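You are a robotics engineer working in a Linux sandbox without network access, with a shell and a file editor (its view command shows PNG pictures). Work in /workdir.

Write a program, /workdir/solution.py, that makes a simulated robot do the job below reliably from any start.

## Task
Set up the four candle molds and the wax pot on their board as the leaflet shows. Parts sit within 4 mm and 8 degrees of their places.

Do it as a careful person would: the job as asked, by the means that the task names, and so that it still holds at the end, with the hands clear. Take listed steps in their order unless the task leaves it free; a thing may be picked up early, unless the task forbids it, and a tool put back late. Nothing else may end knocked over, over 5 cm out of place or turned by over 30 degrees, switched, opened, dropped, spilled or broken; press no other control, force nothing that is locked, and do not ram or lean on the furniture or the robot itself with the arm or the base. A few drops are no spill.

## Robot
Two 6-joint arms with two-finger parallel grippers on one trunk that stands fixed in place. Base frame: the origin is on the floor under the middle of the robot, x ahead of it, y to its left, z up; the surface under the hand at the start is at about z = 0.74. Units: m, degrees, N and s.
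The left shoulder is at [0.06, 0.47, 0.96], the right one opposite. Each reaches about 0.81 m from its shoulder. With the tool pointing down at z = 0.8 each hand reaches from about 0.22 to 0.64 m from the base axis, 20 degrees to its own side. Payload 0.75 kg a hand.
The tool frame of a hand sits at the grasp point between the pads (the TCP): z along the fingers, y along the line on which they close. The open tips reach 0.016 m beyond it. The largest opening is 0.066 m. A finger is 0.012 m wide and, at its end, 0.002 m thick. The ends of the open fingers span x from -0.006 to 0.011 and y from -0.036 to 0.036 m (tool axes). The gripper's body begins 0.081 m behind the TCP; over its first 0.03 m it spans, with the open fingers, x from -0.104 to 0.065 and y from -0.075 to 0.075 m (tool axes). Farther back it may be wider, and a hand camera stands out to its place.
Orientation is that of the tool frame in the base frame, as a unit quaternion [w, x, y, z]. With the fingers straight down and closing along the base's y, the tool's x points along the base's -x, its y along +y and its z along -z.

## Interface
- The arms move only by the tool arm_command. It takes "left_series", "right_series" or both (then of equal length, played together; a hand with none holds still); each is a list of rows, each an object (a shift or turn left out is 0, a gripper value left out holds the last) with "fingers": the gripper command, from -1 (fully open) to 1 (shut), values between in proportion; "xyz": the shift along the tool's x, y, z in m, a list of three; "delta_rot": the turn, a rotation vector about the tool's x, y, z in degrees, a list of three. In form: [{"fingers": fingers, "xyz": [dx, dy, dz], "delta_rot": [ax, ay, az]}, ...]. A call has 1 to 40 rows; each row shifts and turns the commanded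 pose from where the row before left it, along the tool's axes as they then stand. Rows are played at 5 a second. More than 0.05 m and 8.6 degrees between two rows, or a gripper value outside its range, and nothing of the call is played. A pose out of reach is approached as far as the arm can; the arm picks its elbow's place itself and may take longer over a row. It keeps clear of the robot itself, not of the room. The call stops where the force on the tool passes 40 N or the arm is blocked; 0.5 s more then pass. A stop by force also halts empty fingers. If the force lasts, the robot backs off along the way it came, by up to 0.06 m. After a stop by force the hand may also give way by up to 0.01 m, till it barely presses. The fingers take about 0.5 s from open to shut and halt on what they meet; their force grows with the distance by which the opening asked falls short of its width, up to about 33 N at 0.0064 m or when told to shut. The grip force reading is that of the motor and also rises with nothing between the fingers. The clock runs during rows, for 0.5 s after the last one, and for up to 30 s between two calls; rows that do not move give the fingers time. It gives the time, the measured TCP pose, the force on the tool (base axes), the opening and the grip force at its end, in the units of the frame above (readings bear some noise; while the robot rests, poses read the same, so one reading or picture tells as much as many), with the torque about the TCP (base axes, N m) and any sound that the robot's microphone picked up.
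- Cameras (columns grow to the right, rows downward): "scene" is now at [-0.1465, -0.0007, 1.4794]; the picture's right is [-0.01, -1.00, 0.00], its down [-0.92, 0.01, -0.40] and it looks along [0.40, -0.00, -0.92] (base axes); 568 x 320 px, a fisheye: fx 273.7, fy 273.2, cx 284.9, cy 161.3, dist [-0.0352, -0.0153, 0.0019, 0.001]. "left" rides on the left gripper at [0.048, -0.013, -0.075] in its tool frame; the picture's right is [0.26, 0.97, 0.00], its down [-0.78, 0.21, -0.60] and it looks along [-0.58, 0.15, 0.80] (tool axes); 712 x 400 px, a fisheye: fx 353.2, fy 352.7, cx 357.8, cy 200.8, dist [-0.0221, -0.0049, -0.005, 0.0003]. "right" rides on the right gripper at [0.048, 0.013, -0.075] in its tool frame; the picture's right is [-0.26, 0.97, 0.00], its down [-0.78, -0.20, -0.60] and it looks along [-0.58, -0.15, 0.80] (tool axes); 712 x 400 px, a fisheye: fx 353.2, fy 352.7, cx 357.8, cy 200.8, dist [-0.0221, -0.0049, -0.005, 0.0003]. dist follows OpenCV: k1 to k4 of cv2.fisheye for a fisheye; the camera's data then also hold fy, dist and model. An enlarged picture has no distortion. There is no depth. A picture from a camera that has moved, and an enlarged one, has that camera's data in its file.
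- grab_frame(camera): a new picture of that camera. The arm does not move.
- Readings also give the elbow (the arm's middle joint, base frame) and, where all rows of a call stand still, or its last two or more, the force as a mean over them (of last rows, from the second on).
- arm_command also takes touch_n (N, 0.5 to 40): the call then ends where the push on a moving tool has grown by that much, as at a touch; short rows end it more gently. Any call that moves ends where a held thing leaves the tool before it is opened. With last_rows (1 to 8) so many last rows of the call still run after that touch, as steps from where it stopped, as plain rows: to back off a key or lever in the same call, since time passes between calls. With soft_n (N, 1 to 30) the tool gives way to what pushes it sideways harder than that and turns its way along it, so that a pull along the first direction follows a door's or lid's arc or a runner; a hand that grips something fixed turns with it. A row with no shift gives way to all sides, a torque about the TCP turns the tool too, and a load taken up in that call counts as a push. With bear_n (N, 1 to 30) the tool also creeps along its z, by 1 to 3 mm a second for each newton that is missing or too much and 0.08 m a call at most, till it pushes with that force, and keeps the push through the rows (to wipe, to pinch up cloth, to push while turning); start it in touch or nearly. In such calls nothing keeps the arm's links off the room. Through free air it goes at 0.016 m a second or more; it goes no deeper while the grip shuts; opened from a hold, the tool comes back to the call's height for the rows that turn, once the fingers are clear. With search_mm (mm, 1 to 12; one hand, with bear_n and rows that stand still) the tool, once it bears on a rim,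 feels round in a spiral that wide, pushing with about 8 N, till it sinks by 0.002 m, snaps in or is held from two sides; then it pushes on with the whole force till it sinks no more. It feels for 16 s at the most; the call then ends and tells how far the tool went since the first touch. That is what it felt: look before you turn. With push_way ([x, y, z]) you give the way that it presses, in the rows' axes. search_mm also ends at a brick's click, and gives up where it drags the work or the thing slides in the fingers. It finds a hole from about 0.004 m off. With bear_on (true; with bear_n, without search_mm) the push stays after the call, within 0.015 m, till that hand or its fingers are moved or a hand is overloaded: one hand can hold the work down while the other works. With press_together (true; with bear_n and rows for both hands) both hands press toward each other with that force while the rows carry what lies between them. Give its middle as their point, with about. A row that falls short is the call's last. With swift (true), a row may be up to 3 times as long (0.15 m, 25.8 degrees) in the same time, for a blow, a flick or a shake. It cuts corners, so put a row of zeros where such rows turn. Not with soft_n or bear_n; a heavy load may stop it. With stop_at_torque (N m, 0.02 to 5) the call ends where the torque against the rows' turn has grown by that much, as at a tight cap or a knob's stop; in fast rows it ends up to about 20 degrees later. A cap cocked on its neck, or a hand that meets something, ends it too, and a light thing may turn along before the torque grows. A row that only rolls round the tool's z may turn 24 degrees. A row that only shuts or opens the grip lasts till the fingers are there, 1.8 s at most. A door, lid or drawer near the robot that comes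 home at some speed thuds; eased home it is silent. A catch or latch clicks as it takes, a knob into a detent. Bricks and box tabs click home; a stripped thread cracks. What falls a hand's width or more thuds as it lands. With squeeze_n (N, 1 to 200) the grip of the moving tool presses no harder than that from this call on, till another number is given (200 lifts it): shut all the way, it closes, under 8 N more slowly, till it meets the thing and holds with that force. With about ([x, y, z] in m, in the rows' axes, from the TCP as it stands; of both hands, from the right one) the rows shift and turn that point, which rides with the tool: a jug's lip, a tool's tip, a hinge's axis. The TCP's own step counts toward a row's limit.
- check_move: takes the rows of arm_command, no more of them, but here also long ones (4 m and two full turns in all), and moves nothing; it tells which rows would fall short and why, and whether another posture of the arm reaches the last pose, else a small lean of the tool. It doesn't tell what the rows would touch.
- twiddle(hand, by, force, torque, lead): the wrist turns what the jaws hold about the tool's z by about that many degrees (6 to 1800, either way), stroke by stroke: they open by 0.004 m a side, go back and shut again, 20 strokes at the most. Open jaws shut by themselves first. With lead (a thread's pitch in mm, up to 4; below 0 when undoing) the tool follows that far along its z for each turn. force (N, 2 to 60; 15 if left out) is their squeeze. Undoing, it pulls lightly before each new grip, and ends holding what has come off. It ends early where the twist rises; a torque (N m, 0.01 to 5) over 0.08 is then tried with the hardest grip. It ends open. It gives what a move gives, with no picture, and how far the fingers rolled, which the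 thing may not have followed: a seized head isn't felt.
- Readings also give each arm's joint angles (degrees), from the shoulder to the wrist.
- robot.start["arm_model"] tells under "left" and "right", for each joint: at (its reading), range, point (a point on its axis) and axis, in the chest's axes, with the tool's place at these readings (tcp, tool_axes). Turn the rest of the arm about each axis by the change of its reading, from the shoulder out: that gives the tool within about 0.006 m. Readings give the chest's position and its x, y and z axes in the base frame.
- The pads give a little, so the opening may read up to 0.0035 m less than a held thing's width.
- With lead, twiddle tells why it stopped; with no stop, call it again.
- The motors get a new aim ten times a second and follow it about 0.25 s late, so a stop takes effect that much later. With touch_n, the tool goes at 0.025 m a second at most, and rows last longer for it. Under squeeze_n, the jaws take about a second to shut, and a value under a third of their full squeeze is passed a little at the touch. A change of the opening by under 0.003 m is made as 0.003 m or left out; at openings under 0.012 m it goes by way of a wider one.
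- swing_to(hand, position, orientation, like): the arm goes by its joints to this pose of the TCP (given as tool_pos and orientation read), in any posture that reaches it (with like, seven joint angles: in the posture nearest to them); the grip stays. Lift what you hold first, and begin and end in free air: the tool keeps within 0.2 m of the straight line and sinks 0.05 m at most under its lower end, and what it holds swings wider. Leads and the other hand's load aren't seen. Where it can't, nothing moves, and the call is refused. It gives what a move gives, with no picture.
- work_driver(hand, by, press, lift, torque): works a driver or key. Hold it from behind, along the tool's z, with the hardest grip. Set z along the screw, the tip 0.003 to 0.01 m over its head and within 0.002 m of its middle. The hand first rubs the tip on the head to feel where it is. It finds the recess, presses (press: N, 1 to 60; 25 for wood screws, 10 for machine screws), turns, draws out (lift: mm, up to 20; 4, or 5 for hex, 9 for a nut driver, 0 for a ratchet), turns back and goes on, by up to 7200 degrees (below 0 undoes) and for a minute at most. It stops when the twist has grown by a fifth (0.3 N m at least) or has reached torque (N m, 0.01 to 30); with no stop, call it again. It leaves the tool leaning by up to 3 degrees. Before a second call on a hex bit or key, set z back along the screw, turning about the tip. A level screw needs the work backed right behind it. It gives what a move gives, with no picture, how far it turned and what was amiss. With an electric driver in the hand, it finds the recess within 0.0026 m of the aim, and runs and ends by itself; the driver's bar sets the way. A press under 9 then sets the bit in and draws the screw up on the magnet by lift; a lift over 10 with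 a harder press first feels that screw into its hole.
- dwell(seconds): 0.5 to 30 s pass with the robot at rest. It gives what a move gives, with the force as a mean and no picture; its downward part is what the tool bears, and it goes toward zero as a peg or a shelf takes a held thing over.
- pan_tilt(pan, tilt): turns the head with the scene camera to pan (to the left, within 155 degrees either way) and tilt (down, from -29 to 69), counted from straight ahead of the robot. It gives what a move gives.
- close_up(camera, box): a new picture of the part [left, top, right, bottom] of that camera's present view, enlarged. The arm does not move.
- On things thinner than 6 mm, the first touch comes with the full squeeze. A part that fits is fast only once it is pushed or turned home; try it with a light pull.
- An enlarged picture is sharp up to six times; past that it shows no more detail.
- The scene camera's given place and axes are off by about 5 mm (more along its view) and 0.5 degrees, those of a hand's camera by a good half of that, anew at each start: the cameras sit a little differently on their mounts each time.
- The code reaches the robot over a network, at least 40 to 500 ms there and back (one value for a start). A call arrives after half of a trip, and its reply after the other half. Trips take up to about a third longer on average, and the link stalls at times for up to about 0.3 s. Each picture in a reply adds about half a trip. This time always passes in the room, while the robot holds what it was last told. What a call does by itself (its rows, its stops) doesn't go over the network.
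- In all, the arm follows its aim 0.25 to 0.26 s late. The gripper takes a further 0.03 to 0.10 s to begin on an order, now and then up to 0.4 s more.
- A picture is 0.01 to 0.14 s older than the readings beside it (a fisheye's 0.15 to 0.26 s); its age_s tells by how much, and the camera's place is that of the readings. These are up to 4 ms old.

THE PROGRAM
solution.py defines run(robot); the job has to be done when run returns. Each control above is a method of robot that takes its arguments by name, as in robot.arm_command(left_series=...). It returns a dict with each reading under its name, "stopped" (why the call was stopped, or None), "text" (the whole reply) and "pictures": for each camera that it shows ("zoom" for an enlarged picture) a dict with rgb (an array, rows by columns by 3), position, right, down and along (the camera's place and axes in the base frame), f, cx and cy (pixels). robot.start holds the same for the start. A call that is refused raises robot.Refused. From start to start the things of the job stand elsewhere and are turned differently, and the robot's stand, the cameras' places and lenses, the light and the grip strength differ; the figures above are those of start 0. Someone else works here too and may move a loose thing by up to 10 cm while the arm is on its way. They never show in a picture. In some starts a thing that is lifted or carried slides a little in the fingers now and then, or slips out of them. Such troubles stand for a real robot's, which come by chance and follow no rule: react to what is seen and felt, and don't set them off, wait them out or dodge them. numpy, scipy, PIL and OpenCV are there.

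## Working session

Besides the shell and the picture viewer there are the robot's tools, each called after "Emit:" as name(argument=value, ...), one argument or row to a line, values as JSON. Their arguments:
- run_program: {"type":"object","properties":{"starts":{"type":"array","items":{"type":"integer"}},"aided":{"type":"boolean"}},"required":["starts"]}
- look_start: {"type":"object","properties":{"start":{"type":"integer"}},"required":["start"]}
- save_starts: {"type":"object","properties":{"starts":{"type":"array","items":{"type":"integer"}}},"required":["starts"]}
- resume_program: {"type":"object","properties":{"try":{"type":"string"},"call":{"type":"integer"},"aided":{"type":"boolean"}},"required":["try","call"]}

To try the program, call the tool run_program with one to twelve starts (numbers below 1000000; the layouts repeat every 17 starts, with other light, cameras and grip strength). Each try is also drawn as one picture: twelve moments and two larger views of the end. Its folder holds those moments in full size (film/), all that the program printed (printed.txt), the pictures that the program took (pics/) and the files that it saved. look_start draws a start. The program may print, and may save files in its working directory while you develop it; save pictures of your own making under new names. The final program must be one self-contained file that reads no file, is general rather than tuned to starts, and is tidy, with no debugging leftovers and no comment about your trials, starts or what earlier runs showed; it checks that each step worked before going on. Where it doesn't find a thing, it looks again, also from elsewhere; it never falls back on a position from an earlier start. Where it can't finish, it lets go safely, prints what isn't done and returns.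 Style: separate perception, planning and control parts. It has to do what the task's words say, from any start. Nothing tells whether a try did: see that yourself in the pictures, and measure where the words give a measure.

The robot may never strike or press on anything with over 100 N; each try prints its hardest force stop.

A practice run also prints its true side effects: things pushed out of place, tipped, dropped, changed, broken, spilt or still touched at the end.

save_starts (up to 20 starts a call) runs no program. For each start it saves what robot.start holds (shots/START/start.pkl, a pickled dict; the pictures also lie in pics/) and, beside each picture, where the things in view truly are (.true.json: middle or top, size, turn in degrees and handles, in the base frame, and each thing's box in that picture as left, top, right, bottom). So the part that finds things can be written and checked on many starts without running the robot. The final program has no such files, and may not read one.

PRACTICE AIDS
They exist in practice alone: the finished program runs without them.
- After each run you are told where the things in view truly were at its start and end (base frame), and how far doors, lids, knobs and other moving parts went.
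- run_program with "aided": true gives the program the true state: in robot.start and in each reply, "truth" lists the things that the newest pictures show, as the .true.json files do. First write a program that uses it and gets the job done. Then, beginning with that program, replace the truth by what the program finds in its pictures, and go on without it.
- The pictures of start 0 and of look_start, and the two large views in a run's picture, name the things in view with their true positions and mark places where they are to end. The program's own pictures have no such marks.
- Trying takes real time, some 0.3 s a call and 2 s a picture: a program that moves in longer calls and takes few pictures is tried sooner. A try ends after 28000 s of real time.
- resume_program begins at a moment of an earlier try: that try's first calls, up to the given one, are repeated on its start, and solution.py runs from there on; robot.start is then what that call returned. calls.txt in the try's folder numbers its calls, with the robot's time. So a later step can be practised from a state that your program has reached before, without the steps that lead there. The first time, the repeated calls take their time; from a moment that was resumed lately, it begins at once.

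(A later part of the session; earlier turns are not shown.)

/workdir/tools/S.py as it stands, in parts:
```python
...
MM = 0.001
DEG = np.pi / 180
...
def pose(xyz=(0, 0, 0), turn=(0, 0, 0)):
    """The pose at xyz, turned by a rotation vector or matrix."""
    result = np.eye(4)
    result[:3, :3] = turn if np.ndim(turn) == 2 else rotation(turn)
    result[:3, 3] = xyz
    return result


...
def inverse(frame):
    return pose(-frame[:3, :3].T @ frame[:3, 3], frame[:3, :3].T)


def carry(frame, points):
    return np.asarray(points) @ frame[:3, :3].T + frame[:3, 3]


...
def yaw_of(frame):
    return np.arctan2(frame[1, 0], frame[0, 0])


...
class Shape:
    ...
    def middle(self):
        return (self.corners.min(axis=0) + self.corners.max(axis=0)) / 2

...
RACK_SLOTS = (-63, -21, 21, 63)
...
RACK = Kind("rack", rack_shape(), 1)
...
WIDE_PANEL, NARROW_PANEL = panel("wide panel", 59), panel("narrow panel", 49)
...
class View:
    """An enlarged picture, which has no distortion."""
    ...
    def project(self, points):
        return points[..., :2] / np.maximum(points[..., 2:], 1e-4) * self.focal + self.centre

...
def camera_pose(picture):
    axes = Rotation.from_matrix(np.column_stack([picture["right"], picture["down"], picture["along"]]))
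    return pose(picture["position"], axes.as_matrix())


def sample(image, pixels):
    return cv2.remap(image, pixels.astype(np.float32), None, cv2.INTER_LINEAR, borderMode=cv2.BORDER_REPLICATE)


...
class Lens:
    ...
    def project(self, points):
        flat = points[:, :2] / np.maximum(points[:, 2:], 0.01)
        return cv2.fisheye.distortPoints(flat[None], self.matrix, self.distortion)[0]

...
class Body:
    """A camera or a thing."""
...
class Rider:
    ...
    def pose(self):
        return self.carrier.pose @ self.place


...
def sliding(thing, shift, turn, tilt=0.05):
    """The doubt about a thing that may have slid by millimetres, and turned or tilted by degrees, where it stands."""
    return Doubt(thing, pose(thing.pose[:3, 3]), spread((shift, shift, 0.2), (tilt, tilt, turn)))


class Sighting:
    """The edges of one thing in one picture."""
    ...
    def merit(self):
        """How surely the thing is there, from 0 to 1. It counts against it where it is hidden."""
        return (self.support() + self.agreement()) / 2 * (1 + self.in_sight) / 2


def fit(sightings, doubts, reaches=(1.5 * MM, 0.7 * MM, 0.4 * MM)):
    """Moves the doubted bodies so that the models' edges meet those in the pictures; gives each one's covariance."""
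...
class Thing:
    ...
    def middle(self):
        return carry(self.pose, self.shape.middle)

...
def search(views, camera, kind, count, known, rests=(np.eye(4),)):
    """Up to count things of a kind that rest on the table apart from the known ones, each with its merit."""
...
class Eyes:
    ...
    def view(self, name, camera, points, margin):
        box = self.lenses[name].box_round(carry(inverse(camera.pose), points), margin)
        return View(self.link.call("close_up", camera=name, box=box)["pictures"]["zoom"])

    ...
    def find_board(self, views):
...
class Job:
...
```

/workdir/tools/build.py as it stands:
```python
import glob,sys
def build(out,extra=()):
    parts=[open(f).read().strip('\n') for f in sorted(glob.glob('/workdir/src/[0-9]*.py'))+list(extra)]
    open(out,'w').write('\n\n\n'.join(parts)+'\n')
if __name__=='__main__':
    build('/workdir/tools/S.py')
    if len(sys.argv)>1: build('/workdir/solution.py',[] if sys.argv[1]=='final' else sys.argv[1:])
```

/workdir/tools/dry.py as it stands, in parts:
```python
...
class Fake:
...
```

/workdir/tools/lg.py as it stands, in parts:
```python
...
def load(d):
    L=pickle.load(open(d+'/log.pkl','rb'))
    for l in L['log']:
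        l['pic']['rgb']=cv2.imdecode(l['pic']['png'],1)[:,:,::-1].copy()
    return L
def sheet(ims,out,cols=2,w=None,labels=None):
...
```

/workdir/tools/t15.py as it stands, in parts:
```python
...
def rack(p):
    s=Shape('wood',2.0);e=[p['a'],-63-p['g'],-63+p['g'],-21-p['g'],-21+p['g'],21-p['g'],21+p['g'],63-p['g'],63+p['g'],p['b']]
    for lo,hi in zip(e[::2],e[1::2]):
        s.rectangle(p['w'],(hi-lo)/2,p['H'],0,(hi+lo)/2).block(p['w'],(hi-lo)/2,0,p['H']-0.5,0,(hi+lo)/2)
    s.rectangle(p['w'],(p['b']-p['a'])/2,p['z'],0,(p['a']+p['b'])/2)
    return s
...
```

```bash
cd /workdir; cat src/60_control.py src/70_job.py; cat tools/dry.py tools/lg.py tools/ba.py
```

```text
# ======================================================================================================================
# Control
# ======================================================================================================================


class Link:
    """The robot, with its newest readings."""

    def __init__(self, robot):
        self.robot, self.readings, self.Refused = robot, dict(robot.start), robot.Refused

    def call(self, name, **arguments):
        reply = getattr(self.robot, name)(**arguments)
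        self.readings.update(reply)
        return reply


class Arm:
    """Moves a soft arm to given joint readings by aiming past its sag and friction, and works its fingers."""
    SOFTNESS = np.array([0.13, 0.132, 0.15, 0.6, 0.5, 0.5]) * DEG       # per newton metre
    FRICTION = np.array([0.1, 0.1, 0.1, 0.18, 0.18, 0.2]) * DEG
    LOADED_FRICTION = np.array([0, 0.1, 0.085, 0.1, 0.1, 0]) * DEG      # per newton metre
    SLIGHTEST = np.array([0.015, 0.02, 0.03, 0.05, 0.05, 0.1]) * DEG

    def __init__(self, link, side):
        self.link, self.side, self.chain = link, side, Chain(link.readings, side)
        self.mount = inverse(tool_pose(link.readings, side)) @ camera_pose(link.readings["pictures"][side])
        self.calibration, self.correction = Calibration(self.chain), np.eye(4)
        self.aim, self.trims, self.opening = None, np.zeros((3, 6)), WIDEST
        self.load = self.hold = None

    def angles(self):
        return self.chain.solve(tool_pose(self.link.readings, self.side))

    def width(self):
        return max(0.0, self.link.readings[self.side + "_width"])

    def tool(self, angles=None):
        """Where the tool truly is, now or at some joint readings."""
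        return self.correction @ self.calibration.forward(self.angles() if angles is None else angles)

    def angles_for(self, tool):
        return self.calibration.solve(inverse(self.correction) @ tool)

    def correct(self, tool):
        """Takes in where a picture shows the tool to be; this holds for postures near the present one."""
        self.correction = tool @ inverse(self.calibration.forward(self.angles()))
        self.carry_load()

    def carry_load(self):
        if self.load:
            self.load.pose = self.tool() @ self.hold

    def aim_for(self, angles, heading):
        """The pose to command so that the joints come to these angles, each moving up, down or not at all."""
        torques, heading = self.chain.weight_torques(angles), heading.astype(int)
        lead = heading * (self.FRICTION + self.LOADED_FRICTION * np.abs(torques)) + self.trims[heading, range(6)]
        return self.chain.forward(angles - self.SOFTNESS * torques + lead)

    def command(self, rows):
        for first in range(0, len(rows), 40):
            reply = self.link.call("arm_command", **{self.side + "_series": rows[first:first + 40]})
            self.carry_load()
            if reply["stopped"]:
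                self.aim = None
                raise Trouble(f"the {self.side} arm was stopped: {reply['stopped']}")

    def play(self, aims):
        """Commands the poses one after another. Rows are steps, so the aim is first set to a known pose if need be."""
        if self.aim is None:
            self.aim = self.aim_for(self.angles(), np.zeros(6))
            x, y, z, w = Rotation.from_matrix(self.aim[:3, :3]).as_quat().tolist()
            self.link.call("swing_to", hand=self.side, position=self.aim[:3, 3].tolist(), orientation=[w, x, y, z],
                           like=self.link.readings[self.side + "_joint angles"])
        rows = []
        for aim in aims:
            for left in range(int(max(np.divide(apart(self.aim, aim), (0.049, 8.5 * DEG)))) + 1, 0, -1):
                step = step_between(self.aim, aim) / left
                rows.append({"xyz": step[:3].tolist(), "delta_rot": (step[3:] / DEG).tolist()})
                self.aim = nudged(self.aim, step)
        self.command(rows)

    def eased(self, knots, pace):
        """Joint angles for the rows of a move through the knots that starts and ends gently."""
        tools = [self.chain.forward(angles) for angles in knots]
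        lengths = np.cumsum([0] + [max(*np.divide(apart(*pair), (0.034, 7 * DEG)), 1e-6) for pair in zip(tools, tools[1:])])
        times = np.linspace(0, 1, int(1.5 * lengths[-1] / pace) + 2)[1:]
        return np.transpose([np.interp(times ** 2 * (3 - 2 * times) * lengths[-1], lengths, joint) for joint in knots.T])

    def follow(self, sections, pace=1.0, free=True):
        """Moves through sections of joint angles. In free air it learns from how far each joint ends off."""
        path = [self.angles()]
        for section in sections:
            if len(section):
                path.extend(self.eased(np.vstack([path[-1], section]), pace))
        headings, reached = np.zeros((len(path), 6)), path[0]
        for i, angles in enumerate(path[1:], 1):
            moves = np.abs(angles - reached) > self.SLIGHTEST
            headings[i], reached = np.where(moves, np.sign(angles - reached), headings[i - 1]), np.where(moves, angles, reached)
        aims = [self.aim_for(angles, heading) for angles, heading in zip(path[1:], headings[1:])]
        self.play(aims + aims[-1:] * 2 + [self.aim_for(path[-1], np.zeros(6))])
        if free:
            moved = np.flatnonzero(headings[-1])
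            self.trims[headings[-1, moved].astype(int), moved] += 0.5 * np.clip(path[-1] - self.angles(), -0.3 * DEG, 0.3 * DEG)[moved]

    def move(self, tool, pace=0.5, free=True):
        """Moves the tool on a straight line."""
        start = self.tool()
        step = step_between(start, tool)
        shares = np.linspace(0, 1, int(np.linalg.norm(step[:3]) / 0.01) + 2)[1:]
        path = np.array([self.angles_for(nudged(start, step * share)) for share in shares])
        if not (np.isfinite(path).all() and (path > self.chain.low).all() and (path < self.chain.high).all()):
            raise Trouble(f"the {self.side} arm doesn't reach there")
        self.follow([path], pace, free)

    def miss(self, tool, point):
        """How far the hand is from a pose, mainly by the level distance at a point of the tool's frame."""
        now = self.tool()
        return np.linalg.norm(np.r_[(carry(now, point) - carry(tool, point)) * (1, 1, 0.4), 0.02 * apart(now, tool)[1]])

    def settle(self, tool, point, tolerance):
        for _ in range(6):
            if self.miss(tool, point) > tolerance:
                self.move(tool)

    def set_fingers(self, opening):
        if opening != self.opening:
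            self.opening = opening
            self.command([{"fingers": 1 - 2 * opening / WIDEST}])
# ======================================================================================================================
# The job
# ======================================================================================================================

PARKED = np.array([-21, -18.5, 115.5, 0, 83, -21]) * DEG


class Job:
    def __init__(self, robot):
        self.link, self.scene, self.places = Link(robot), Scene(), leaflet_steps()
        self.arms = [Arm(self.link, side) for side in ("left", "right")]
        self.eyes, self.planner = Eyes(self.link, self.scene), Planner(self.scene, self.arms)

    def run(self):
        for arm in self.arms:
            arm.follow([np.linspace(arm.angles(), PARKED, 30)[1:]])
            self.eyes.find_mount(arm)
        self.eyes.survey()
        self.scene.vacated = [thing.pose[:2, 3] for thing in self.scene.things()]
        for arm in self.arms[::-1]:
            self.calibrate(arm)
        while place := self.planner.next_place(self.places):
            self.fill(place)
        for arm in self.arms:
            self.park(arm)

    def travel(self, arm, angles, others=()):
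        arm.follow(self.planner.route(arm, angles, others), 0.6 if arm.load else 1.0)

    def park(self, arm):
        if np.abs(arm.angles() - PARKED).max() > 5 * DEG:
            self.travel(arm, PARKED)

    def go(self, arm, tool, others=()):
        """Brings a hand to a pose over the top of everything, with the other hand out of the way unless it is given."""
        for other in self.arms:
            if other is not arm and not others:
                self.park(other)
        arm.correction = np.eye(4)
        angles = arm.angles_for(tool)
        if not np.isfinite(angles).all():
            raise Trouble(f"the {arm.side} arm doesn't reach there")
        self.travel(arm, angles, others)

    def calibrate(self, arm):
        tried = []
        while len(arm.calibration.samples) < 5:
            if len(tried) == 10:
                raise Trouble(f"the {arm.side} camera doesn't find the board")
            tried.append(self.planner.calibration_posture(arm, tried))
            self.go(arm, arm.tool(tried[-1]))
            self.eyes.calibrate(arm)

    def fill(self, place):
        while place not in self.scene.placed:
            part = self.planner.part_for(place, self.places)
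            plan = self.planner.plan(part, place)
            self.take(plan.take, part)
            if plan.meeting:
                self.hand_over(*plan.meeting)
            if plan.arrives:
                self.insert(plan.put, place)
            else:
                self.set_aside(plan.put)

    def close_on(self, arm, grip, part):
        """Goes in from the stand-off and shuts the fingers on the part."""
        tool = part.pose @ grip.tool
        arm.settle(backed(tool, STAND_OFF / 2), FINGER_TIP, 1.2 * MM)
        arm.move(tool, 0.3)
        arm.settle(tool, FINGER_TIP, 0.8 * MM)
        arm.set_fingers(0.0)
        if not -4.5 * MM < arm.width() - grip.width < 2.5 * MM:
            raise Trouble(f"the fingers missed the {part.kind.name}")
        hold = inverse(arm.tool()) @ part.pose
        arm.load, arm.hold = part, shifted(hold, (0, -(hold @ grip.tool)[1, 3], 0))

    def take(self, stance, part):
        arm, part.pose = stance.arm, stance.where
        arm.set_fingers(stance.grip.opening)
        self.go(arm, backed(stance.tool(), STAND_OFF))
        self.eyes.find_part(arm, part, 0.05 if part.kind.stands else 1.5)
        self.close_on(arm, stance.grip, part)
        arm.move(raised(arm.tool(), LIFT), 0.25, free=False)
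        self.eyes.check_load(arm)

    def let_go(self, arm, grip):
        arm.load = None
        arm.set_fingers(grip.opening)
        arm.move(backed(arm.tool(), STAND_OFF), 0.4)

    def hand_over(self, giving, taking):
        giver, taker, part = giving.arm, taking.arm, giving.arm.load
        self.go(giver, giving.where @ inverse(giver.hold))
        self.eyes.check_load(giver)
        part.pose = part.pose @ inverse(giving.where) @ taking.where
        giver.hold = inverse(giver.tool()) @ part.pose
        taker.set_fingers(taking.grip.opening)
        self.go(taker, backed(part.pose @ taking.grip.tool, STAND_OFF),
                [carry(giver.tool(), hand_shape(round(giving.grip.opening, 3)).skin)])
        self.eyes.find_part(taker, part, 1.5)
        self.close_on(taker, taking.grip, part)
        self.let_go(giver, giving.grip)
        giver.move(backed(giver.tool(), STAND_OFF))
        self.travel(giver, PARKED, [carry(taker.tool(), hand_shape(round(taking.grip.opening, 3)).skin)])
        self.eyes.check_load(taker)

    def set_aside(self, stance):
        arm = stance.arm
        self.go(arm, raised(stance.where, HOVER) @ inverse(arm.hold))
        self.eyes.check_load(arm)
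        self.lower(arm, raised(stance.where, -3 * MM), 3 * MM)
        arm.load.pose = upright(*arm.load.pose[:2, 3], TABLE_Z, yaw_of(arm.load.pose))
        self.let_go(arm, stance.grip)

    def lower(self, arm, goal, stride):
        """Lowers the load to a pose in strides; tells whether it got there, or met something on the way."""
        top = arm.load.pose[2, 3] - goal[2, 3]
        for height in np.linspace(top, 0, int(max(top, 0) / stride) + 2)[1:]:
            arm.move(raised(goal, height) @ inverse(arm.hold), 0.2, free=False)
            if arm.load.pose[2, 3] - goal[2, 3] > height + 2 * MM:
                return False
        return True

    def aim_at(self, place, seat, guides):
        """The seat, moved sideways as far as the guiding parts are off their own places."""
        offsets = [np.zeros(3)] * (not guides)
        for guide in guides:
            top = (0, 0, guide.kind.shape.size[2])
            offsets.append(carry(self.scene.placed[guide].pose, top) - carry(self.scene.seat(guide), top))
        return shifted(seat, np.mean(offsets, axis=0) * (1, 1, 0))

    def insert(self, stance, place):
        arm, seat, part = stance.arm, stance.where, stance.arm.load
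        gates = sorted(place.gates, reverse=True)
        self.go(arm, raised(seat, gates[0] + HOVER) @ inverse(arm.hold))
        for gate, below in zip(gates, gates[1:] + [None]):
            guides = [self.scene.placed[guide] for guide in place.gates[gate]]
            for attempt in range(4):
                for _ in range(3):
                    self.eyes.watch(arm, raised(seat, gate)[:3, 3], guides)
                    goal = self.aim_at(place, seat, place.gates[gate])
                    tool, foot = raised(goal, gate + 3 * MM) @ inverse(arm.hold), arm.hold[:3, 3]
                    near = arm.miss(tool, foot) < 2 * MM
                    arm.settle(tool, foot, 0.35 * MM if near else 1.2 * MM)
                    if near:
                        break
                if self.lower(arm, raised(goal, max(0, gate - 4 * MM)), 8 * MM):
                    break
                arm.move(raised(arm.tool(), 5 * MM), free=False)
            else:
                raise Trouble(f"the {part.kind.name} doesn't go in")
            self.lower(arm, raised(goal if below else seat, below + 3 * MM if below else -1.5 * MM), 12 * MM)
        self.eyes.watch(arm, seat[:3, 3], [])
        self.let_go(arm, stance.grip)
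        self.eyes.watch(arm, seat[:3, 3], [part])
        self.scene.others.remove(part)
        self.scene.placed[place] = part


def run(robot):
    Job(robot).run()
from ba import *
import sys,time,pickle,os
class Fake:
    Refused=RuntimeError
    def __init__(s,start,pics):
        s.start=start;s.pics=pics;s.ch={h:Chain(start,h) for h in('left','right')}
        s.q={h:s.ch[h].solve(tool_pose(start,h)) for h in s.ch};s.aim={};s.t=0;s.w={h:0.066 for h in s.ch};s.n=0;s.held=0
    def rep(s):
        r={'stopped':None};s.n+=1
        for h in s.ch:
            T=s.ch[h].forward(s.q[h]);x,y,z,w=Rotation.from_matrix(T[:3,:3]).as_quat()
            r[h+'_tool_pos']=T[:3,3];r[h+'_orientation']=[w,x,y,z];r[h+'_width']=s.w[h]
        return r
    def go(s,h):
        u=s.ch[h].solve(s.aim[h]);assert np.isfinite(u).all(),'aim out of reach'
        g=s.ch[h].weight_torques(s.q[h]);b=Arm.FRICTION+Arm.LOADED_FRICTION*abs(g);c=u+Arm.SOFTNESS*g
        s.q[h]=np.clip(s.q[h],c-b,c+b)
    def swing_to(s,hand,position,orientation,like):
        w,x,y,z=orientation;s.aim[hand]=pose(position,Rotation.from_quat([x,y,z,w]).as_matrix());s.go(hand);return s.rep()
    def arm_command(s,**k):
        for n,rows in k.items():
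            h=n[:-7];s.t+=0.8+0.2*len(rows)
            for r in rows:
                if 'fingers' in r: s.w[h]=0.033*(1-r['fingers']) or s.held
                if 'xyz' in r: s.aim[h]=nudged(s.aim[h],np.r_[r['xyz'],np.array(r['delta_rot'])*DEG]);s.go(h)
        return s.rep()
    def pan_tilt(s,**k): return s.rep()
    def grab_frame(s,camera): return {'pictures':{'scene':s.pics.pop(0)}}
    def close_up(s,camera,box): return {'pictures':{'zoom':s.pics.pop(0)}}
def desc(st):
    T=st.tool();q=st.arm.calibration.solve(T)/DEG
    g=st.grip.tool;c=carry(g,FINGER_TIP)*1e3
    return '%s ln%2.0f e%3.0f c%4.1f'%(st.arm.side[0],np.arccos(-T[2,2])/DEG,q[2],st.cost)
def dry(start,pics,name,verbose):
    f=Fake(start,pics);J=Job(f)
    J.eyes.find_mount=lambda a:None
    def cal(arm): arm.calibration.learn(arm.angles(),arm.tool(),np.eye(6)*1e-9);return True
    J.eyes.calibrate=cal;J.eyes.find_part=lambda *a:None;J.eyes.check_load=lambda *a:None;J.eyes.watch=lambda a,s,p,*x:[1]*len(p)
    co=J.close_on
    def close_on(arm,grip,part): f.held=grip.width;co(arm,grip,part)
    J.close_on=close_on;pl=J.planner.plan
    def plan(part,place):
        t=time.time();p=pl(part,place);g=p.put.grip
        if verbose or p.meeting or not p.arrives or p.take.cost+p.put.cost+g.cost>9:
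            print('  %-14s'%part.kind.name,desc(p.take),'|',desc(p.put),'w%.0f g%.1f'%(g.width*1e3,g.cost),'AIR '+desc(p.meeting[0])+' '+desc(p.meeting[1]) if p.meeting else '' if p.arrives else 'TABLE',"%.1fs"%(time.time()-t))
        return p
    J.planner.plan=plan;t=time.time();print(name)
    try: J.run()
    except Trouble as e: print('  TROUBLE',e)
    print('  calls',f.n,'time',round(f.t),'cpu',round(time.time()-t))
    return J
if __name__=='__main__':
  for st in map(int,sys.argv[2:]):
    L=load('../runs/013_start%d'%st);dry(L['start'],[l['pic'] for l in L['log'][:4]],st,int(sys.argv[1]))
import pickle,cv2,numpy as np
def load(d):
    L=pickle.load(open(d+'/log.pkl','rb'))
    for l in L['log']:
        l['pic']['rgb']=cv2.imdecode(l['pic']['png'],1)[:,:,::-1].copy()
    return L
def sheet(ims,out,cols=2,w=None,labels=None):
    if w: ims=[cv2.resize(i,(w,int(i.shape[0]*w/i.shape[1])),interpolation=cv2.INTER_AREA if w<i.shape[1] else cv2.INTER_CUBIC) for i in ims]
    H=max(i.shape[0] for i in ims);W=max(i.shape[1] for i in ims)
    m=np.zeros((H*((len(ims)+cols-1)//cols),W*cols,3),np.uint8)
    for k,i in enumerate(ims):
        i=np.ascontiguousarray(i).copy()
        if labels: cv2.putText(i,str(labels[k]),(3,14),0,0.5,(255,255,0),1)
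        m[(k//cols)*H:(k//cols)*H+i.shape[0],(k%cols)*W:(k%cols)*W+i.shape[1]]=i
    cv2.imwrite(out,m[:,:,::-1])
def show(L,idx,out,cols=2,w=None,gamma=1):
    sheet([(255*(L['log'][i]['pic']['rgb']/255.)**gamma).astype(np.uint8) for i in idx],out,cols,w,[f"{i} {L['log'][i]['tag']}" for i in idx])
from S import *
import S
from lg import *
np.set_printoptions(precision=3,suppress=True,linewidth=200)
def draw(view,sightings,gamma=0.7,scale=1):
    im=(255*(view.rgb/255).clip(0,1)**gamma).astype(np.uint8)
    if scale!=1: im=cv2.resize(im,None,fx=scale,fy=scale,interpolation=cv2.INTER_CUBIC)
    for s in sightings:
        s.pick_edges(most=2000)
        if len(s.points)==0: continue
        s.measure(4)
        ok=((np.abs(s.offsets)<max(1.2,0.3*MM*s.scale()))&(s.weights>0)).any(axis=1)
        for p,o in zip(s.pixels,ok):
            cv2.circle(im,tuple((((p+0.5)*scale-0.5)*16).astype(int)),20,(0,255,255) if o else (255,0,255),-1,cv2.LINE_AA,4)
    return im
def old_board_shape(p):
    s=Shape('wood',2.5)
    s.rectangle(200,50,34).rectangle(200,50,p['base']).block(200,50,0,34)
    s.spacing=1.5
    px=p['px']
    s.rectangle(p['gx'],p['gy'],34,px).rectangle(p['isl'],p['isl'],34,px)
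    for g in (-1,1): s.rectangle(p['mw'],p['ml'],34+p['mz'],px+g*p['mx'])
    for k in range(3): s.circle(p['r'],34,p['x0']+k*p['dx'])
    s.circle(p['R'],34,p['X'])
    return s
def coarse_cam(s,pivot):
    for rng,st,bl in ((spread(0,7),spread(1,0.8),0.9),(spread(6,(0,0,1.0)),spread(2,1.0),0.5),(spread((2,2,4),(0.6,0.6,0.6)),spread((1,1,2),0.6),0.25)):
        G=grid_of_steps(rng,st)
        cams=s.camera.pose@pivot@G@inverse(pivot)
        sc=s.score(np.linalg.inv(cams)@s.thing.pose,bl*DEG*s.view.focal)
        s.camera.pose=cams[sc.argmax()]; s.pick_edges(); pivot=np.eye(4)
    return sc.max()
def bundle(builder,par,free,items,reaches=(1.2,0.8,0.5,0.3,0.3),fixed_cam=False):
    """items: sightings with thing.shape from builder; frees camera poses and parameters"""
    par=dict(par)
    for reach in reaches:
        shape=builder(par)
        for s in items: s.thing.shape=shape
        alt=[]
        for k in free:
            q=dict(par);q[k]+=1e-4;alt.append(builder(q))
        n=len(free);H=np.eye(n)*0.05;g=np.zeros(n)
        for s in items:
            fit([s],reaches=(reach*MM,))
            s.pick_edges(most=3000)
            if len(s.points)<10: continue
            px=max(1.5,reach*MM*s.scale()); s.measure(int(1.5*px)+2)
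            gap,tr=s.misfit(max(1,0.5*px)); w=np.sqrt(tr)
            Jc,Jt=s.slopes(); eye=inverse(s.relative())[:3,3]
            from scipy.spatial import cKDTree
            Jp=[]
            for a in alt:
                P,_=a.edges(eye); d,i=cKDTree(P).query(s.points)
                dp=np.where(d[:,None]<2e-6,(P[i]-s.points)/1e-4,0)
                Jp.append((Jt[:,:3]*dp).sum(1))
            Jp=np.array(Jp).T*w[:,None];Jc=Jc*w[:,None];r=gap*w
            A=Jc.T@Jc+np.diag(s.camera.spread**-2.0);B=Jc.T@Jp
            H+=Jp.T@Jp-B.T@np.linalg.solve(A,B); g+=Jp.T@r-B.T@np.linalg.solve(A,Jc.T@r)
        d=np.linalg.solve(H,g)
        for k,v in zip(free,d): par[k]+=v
    print({k:round(float(v),2) for k,v in par.items()}); print('sd',dict(zip(free,np.sqrt(np.diag(np.linalg.inv(H))).round(2).tolist())))
    shape=builder(par)
    for s in items: s.thing.shape=shape; fit([s],reaches=(0.3*MM,))
    return par
```

```bash
cd /workdir; ls runs | tail -30; ls view | head -80; ls runs/013_start20 runs/013_start20/pics | head -40; cat tools/exp_head.py
```

```text
002_start1
003_start1
004_start1
005_start1
006_start1
007_start1
008_start10
008_start13
009_start1
010_start1
011_start1
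011_start18
011_start35
011_start52
011_start69
011_start86
012_start1
013_start17
013_start19
013_start20
013_start21
013_start22
013_start23
013_start24
013_start25
013_start26
013_start28
013_start29
013_start32
a.png
b.png
runs/013_start20:
calls.txt
film
film.png
log.pkl
pics
printed.txt
solution.py

runs/013_start20/pics:
000_left.json
000_left.png
000_right.json
000_right.png
000_scene.json
000_scene.png
008_scene.json
008_scene.png
009_zoom.json
009_zoom.png
010_zoom.json
010_zoom.png
011_zoom.json
011_zoom.png
012_zoom.json
012_zoom.png
013_zoom.json
013_zoom.png
014_zoom.json
014_zoom.png
import numpy as np, pickle, cv2, os
from scipy.spatial.transform import Rotation as Rot
np.set_printoptions(precision=4,suppress=True,linewidth=200)
def q2R(q): return Rot.from_quat([q[1],q[2],q[3],q[0]]).as_matrix()
R0=np.array([[-1,0,0],[0,1,0],[0,0,-1.]])
def Rz(a): return Rot.from_euler('z',a,degrees=True).as_matrix()
def Ry(a): return Rot.from_euler('y',a,degrees=True).as_matrix()
def Rx(a): return Rot.from_euler('x',a,degrees=True).as_matrix()
def rows(p0,Ra,p1,Rb,step=0.04,ang=8):
    rv=Rot.from_matrix(Ra.T@Rb).as_rotvec()
    n=int(max(1,np.ceil(np.linalg.norm(p1-p0)/step),np.ceil(np.degrees(np.linalg.norm(rv))/ang)))
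    out=[];R=Ra
    for i in range(n):
        out.append({"xyz":[float(v) for v in R.T@(p1-p0)/n],"delta_rot":[float(v) for v in np.degrees(rv)/n]})
        R=R@Rot.from_rotvec(rv/n).as_matrix()
    return out
class X:
    def __init__(s,robot):
        s.robot=robot; s.r=robot.start; s.log=[]
        s.start={k:v for k,v in robot.start.items()}
    def pose(s,h): return np.array(s.r[h+'_tool_pos']),q2R(s.r[h+'_orientation'])
    def go(s,h,p,R,quiet=False,**kw):
        p0,Ra=s.pose(h)
        s.r=s.robot.arm_command(**{h+'_series':rows(p0,Ra,np.array(p,float),R)},**kw)
        p1,R1=s.pose(h)
        if not quiet: print(h,np.array(p),(p1-p)*1000,np.degrees(Rot.from_matrix(R1@R.T).as_rotvec()).round(2),s.r['stopped'],s.r[h+'_wrist_force'])
    def cmd(s,h,rows_,**kw):
        s.r=s.robot.arm_command(**{h+'_series':rows_},**kw); return s.r
    def shot(s,cam,box=None,tag=''):
        r=s.robot.grab_frame(camera=cam) if box is None else s.robot.close_up(camera=cam,box=[int(b) for b in box])
        p=dict(r['pictures'][cam if box is None else 'zoom'])
        p['png']=cv2.imencode('.png',p.pop('rgb')[:,:,::-1])[1]
        s.log.append(dict(cam=cam,box=box,tag=tag,pic=p,r={k:v for k,v in s.r.items() if k!='pictures'},text=r['text'],keys=list(r.keys())))
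    def save(s): pickle.dump(dict(start=s.start,log=s.log),open('log.pkl','wb'))
CAMP={'left':np.array([0.048,-0.013,-0.075]),'right':np.array([0.048,0.013,-0.075])}
CAMR={'left':np.array([[0.26,0.97,0],[-0.78,0.21,-0.6],[-0.58,0.15,0.8]]).T,'right':np.array([[-0.26,0.97,0],[-0.78,-0.2,-0.6],[-0.58,-0.15,0.8]]).T}
def look(x,h,T,dist,yaw=0,tilt=0,half=(200,90),tag='',up=14,safe=0.95):
    R=Rz(yaw)@Ry(-tilt)@R0
    d=R@CAMR[h]@np.array([0,-np.sin(np.radians(up)),np.cos(np.radians(up))])
    p=np.array(T)-d*dist-R@CAMP[h]
    p0,Ra=x.pose(h)
    if np.linalg.norm((p-p0)[:2])>0.09 and min(p[2],p0[2])<safe:
        x.go(h,[p0[0],p0[1],max(safe,p0[2])],Ra,quiet=True); x.go(h,[p[0],p[1],max(safe,p[2])],R,quiet=True)
    x.go(h,p,R)
    x.cmd(h,[{}])
    v=200-353*np.radians(up)
    for hf in half:
        t=max(0,v-hf)
        x.shot(h,[357-hf,t,357+hf,t+2*hf],tag=tag)
```

View /workdir/start0/pics/000_scene.png

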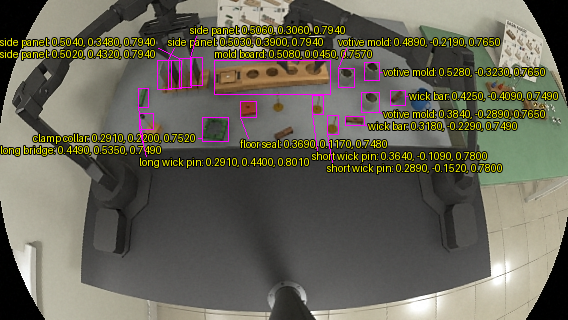

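```bash
cd /workdir/tools; export OMP_NUM_THREADS=1 OPENBLAS_NUM_THREADS=1; python3 build.py; cat > t21.py <<'E'
from dry import *
ims=[]
for st in (17,20,21,22,23,24,25,26,28,29):
    L=load('../runs/013_start%d'%st);f=Fake(L['start'],[l['pic'] for l in L['log'][:4]]);J=Job(f);E=J.eyes
    E.head=Body(camera_pose(f.pics.pop(0)));views=[View(p) for p in f.pics]
    E.find_board(views);rack=next(iter(search(views,E.head,RACK,1,[J.scene.board])))
    out=[];parts=[]
    for y in RACK_SLOTS:
        ms=[]
        for kind in (WIDE_PANEL,NARROW_PANEL):
            part=Thing(kind,rack.pose@pose((0,y*MM,4*MM)))
            ss=[Sighting(v,E.head,part,[rack]) for v in views]
            fit(ss,{part:sliding(part,2,1,1)},(3*MM,2*MM,1*MM))
            s=max(ss,key=lambda s:s.merit());ms.append(s.merit())
        pts=carry(inverse(E.head.pose)@part.pose,np.array([(x,0,z) for x in(-15,0,15) for z in (80,90)])*MM)
        b=sample(s.view.rgb,s.view.project(pts)[None])[0].mean(1)
        out.append('%.2f/%.2f b%3.0f'%(*ms,np.median(b)))
    print(st,rack.pose[:2,3],round(yaw_of(rack.pose)/DEG),out)
    c=s.view.project(carry(inverse(E.head.pose),rack.middle()+(0,0,0.03))).astype(int)
    im=np.pad(s.view.rgb.astype(np.uint8),((150,150),(150,150),(0,0)))[c[1]+30:c[1]+270,c[0]:c[0]+300];ims.append(im)
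sheet(ims,'../view/a.png',5)
E
python3 t21.py
```

```text
17 [0.503 0.368] 2 ['0.53/0.63 b 50', '0.64/0.54 b 83', '0.53/0.56 b 39', '0.57/0.53 b 80']
20 [0.545 0.378] -33 ['0.34/0.65 b 45', '0.57/0.53 b 70', '0.39/0.61 b 38', '0.53/0.56 b 68']
21 [0.565 0.32 ] 4 ['0.60/0.72 b 62', '0.65/0.65 b 92', '0.54/0.62 b 48', '0.62/0.61 b 87']
22 [0.453 0.355] -3 ['0.54/0.61 b 53', '0.65/0.54 b 87', '0.53/0.57 b 44', '0.60/0.50 b 86']
23 [0.599 0.444] 3 ['0.52/0.59 b 47', '0.63/0.61 b 83', '0.55/0.58 b 37', '0.58/0.52 b 80']
24 [0.507 0.313] 0 ['0.58/0.69 b 57', '0.64/0.64 b 87', '0.55/0.57 b 44', '0.50/0.54 b 85']
25 [0.501 0.399] 22 ['0.74/0.75 b 59', '0.62/0.60 b106', '0.71/0.73 b 61', '0.58/0.59 b 94']
26 [0.505 0.269] 28 ['0.69/0.70 b 61', '0.61/0.56 b 98', '0.73/0.73 b 56', '0.60/0.59 b128']
28 [0.458 0.386] 5 ['0.55/0.69 b 50', '0.63/0.50 b 81', '0.54/0.57 b 38', '0.55/0.43 b 75']
29 [0.526 0.341] 2 ['0.56/0.68 b 50', '0.63/0.62 b 82', '0.53/0.59 b 40', '0.58/0.51 b 81']
```

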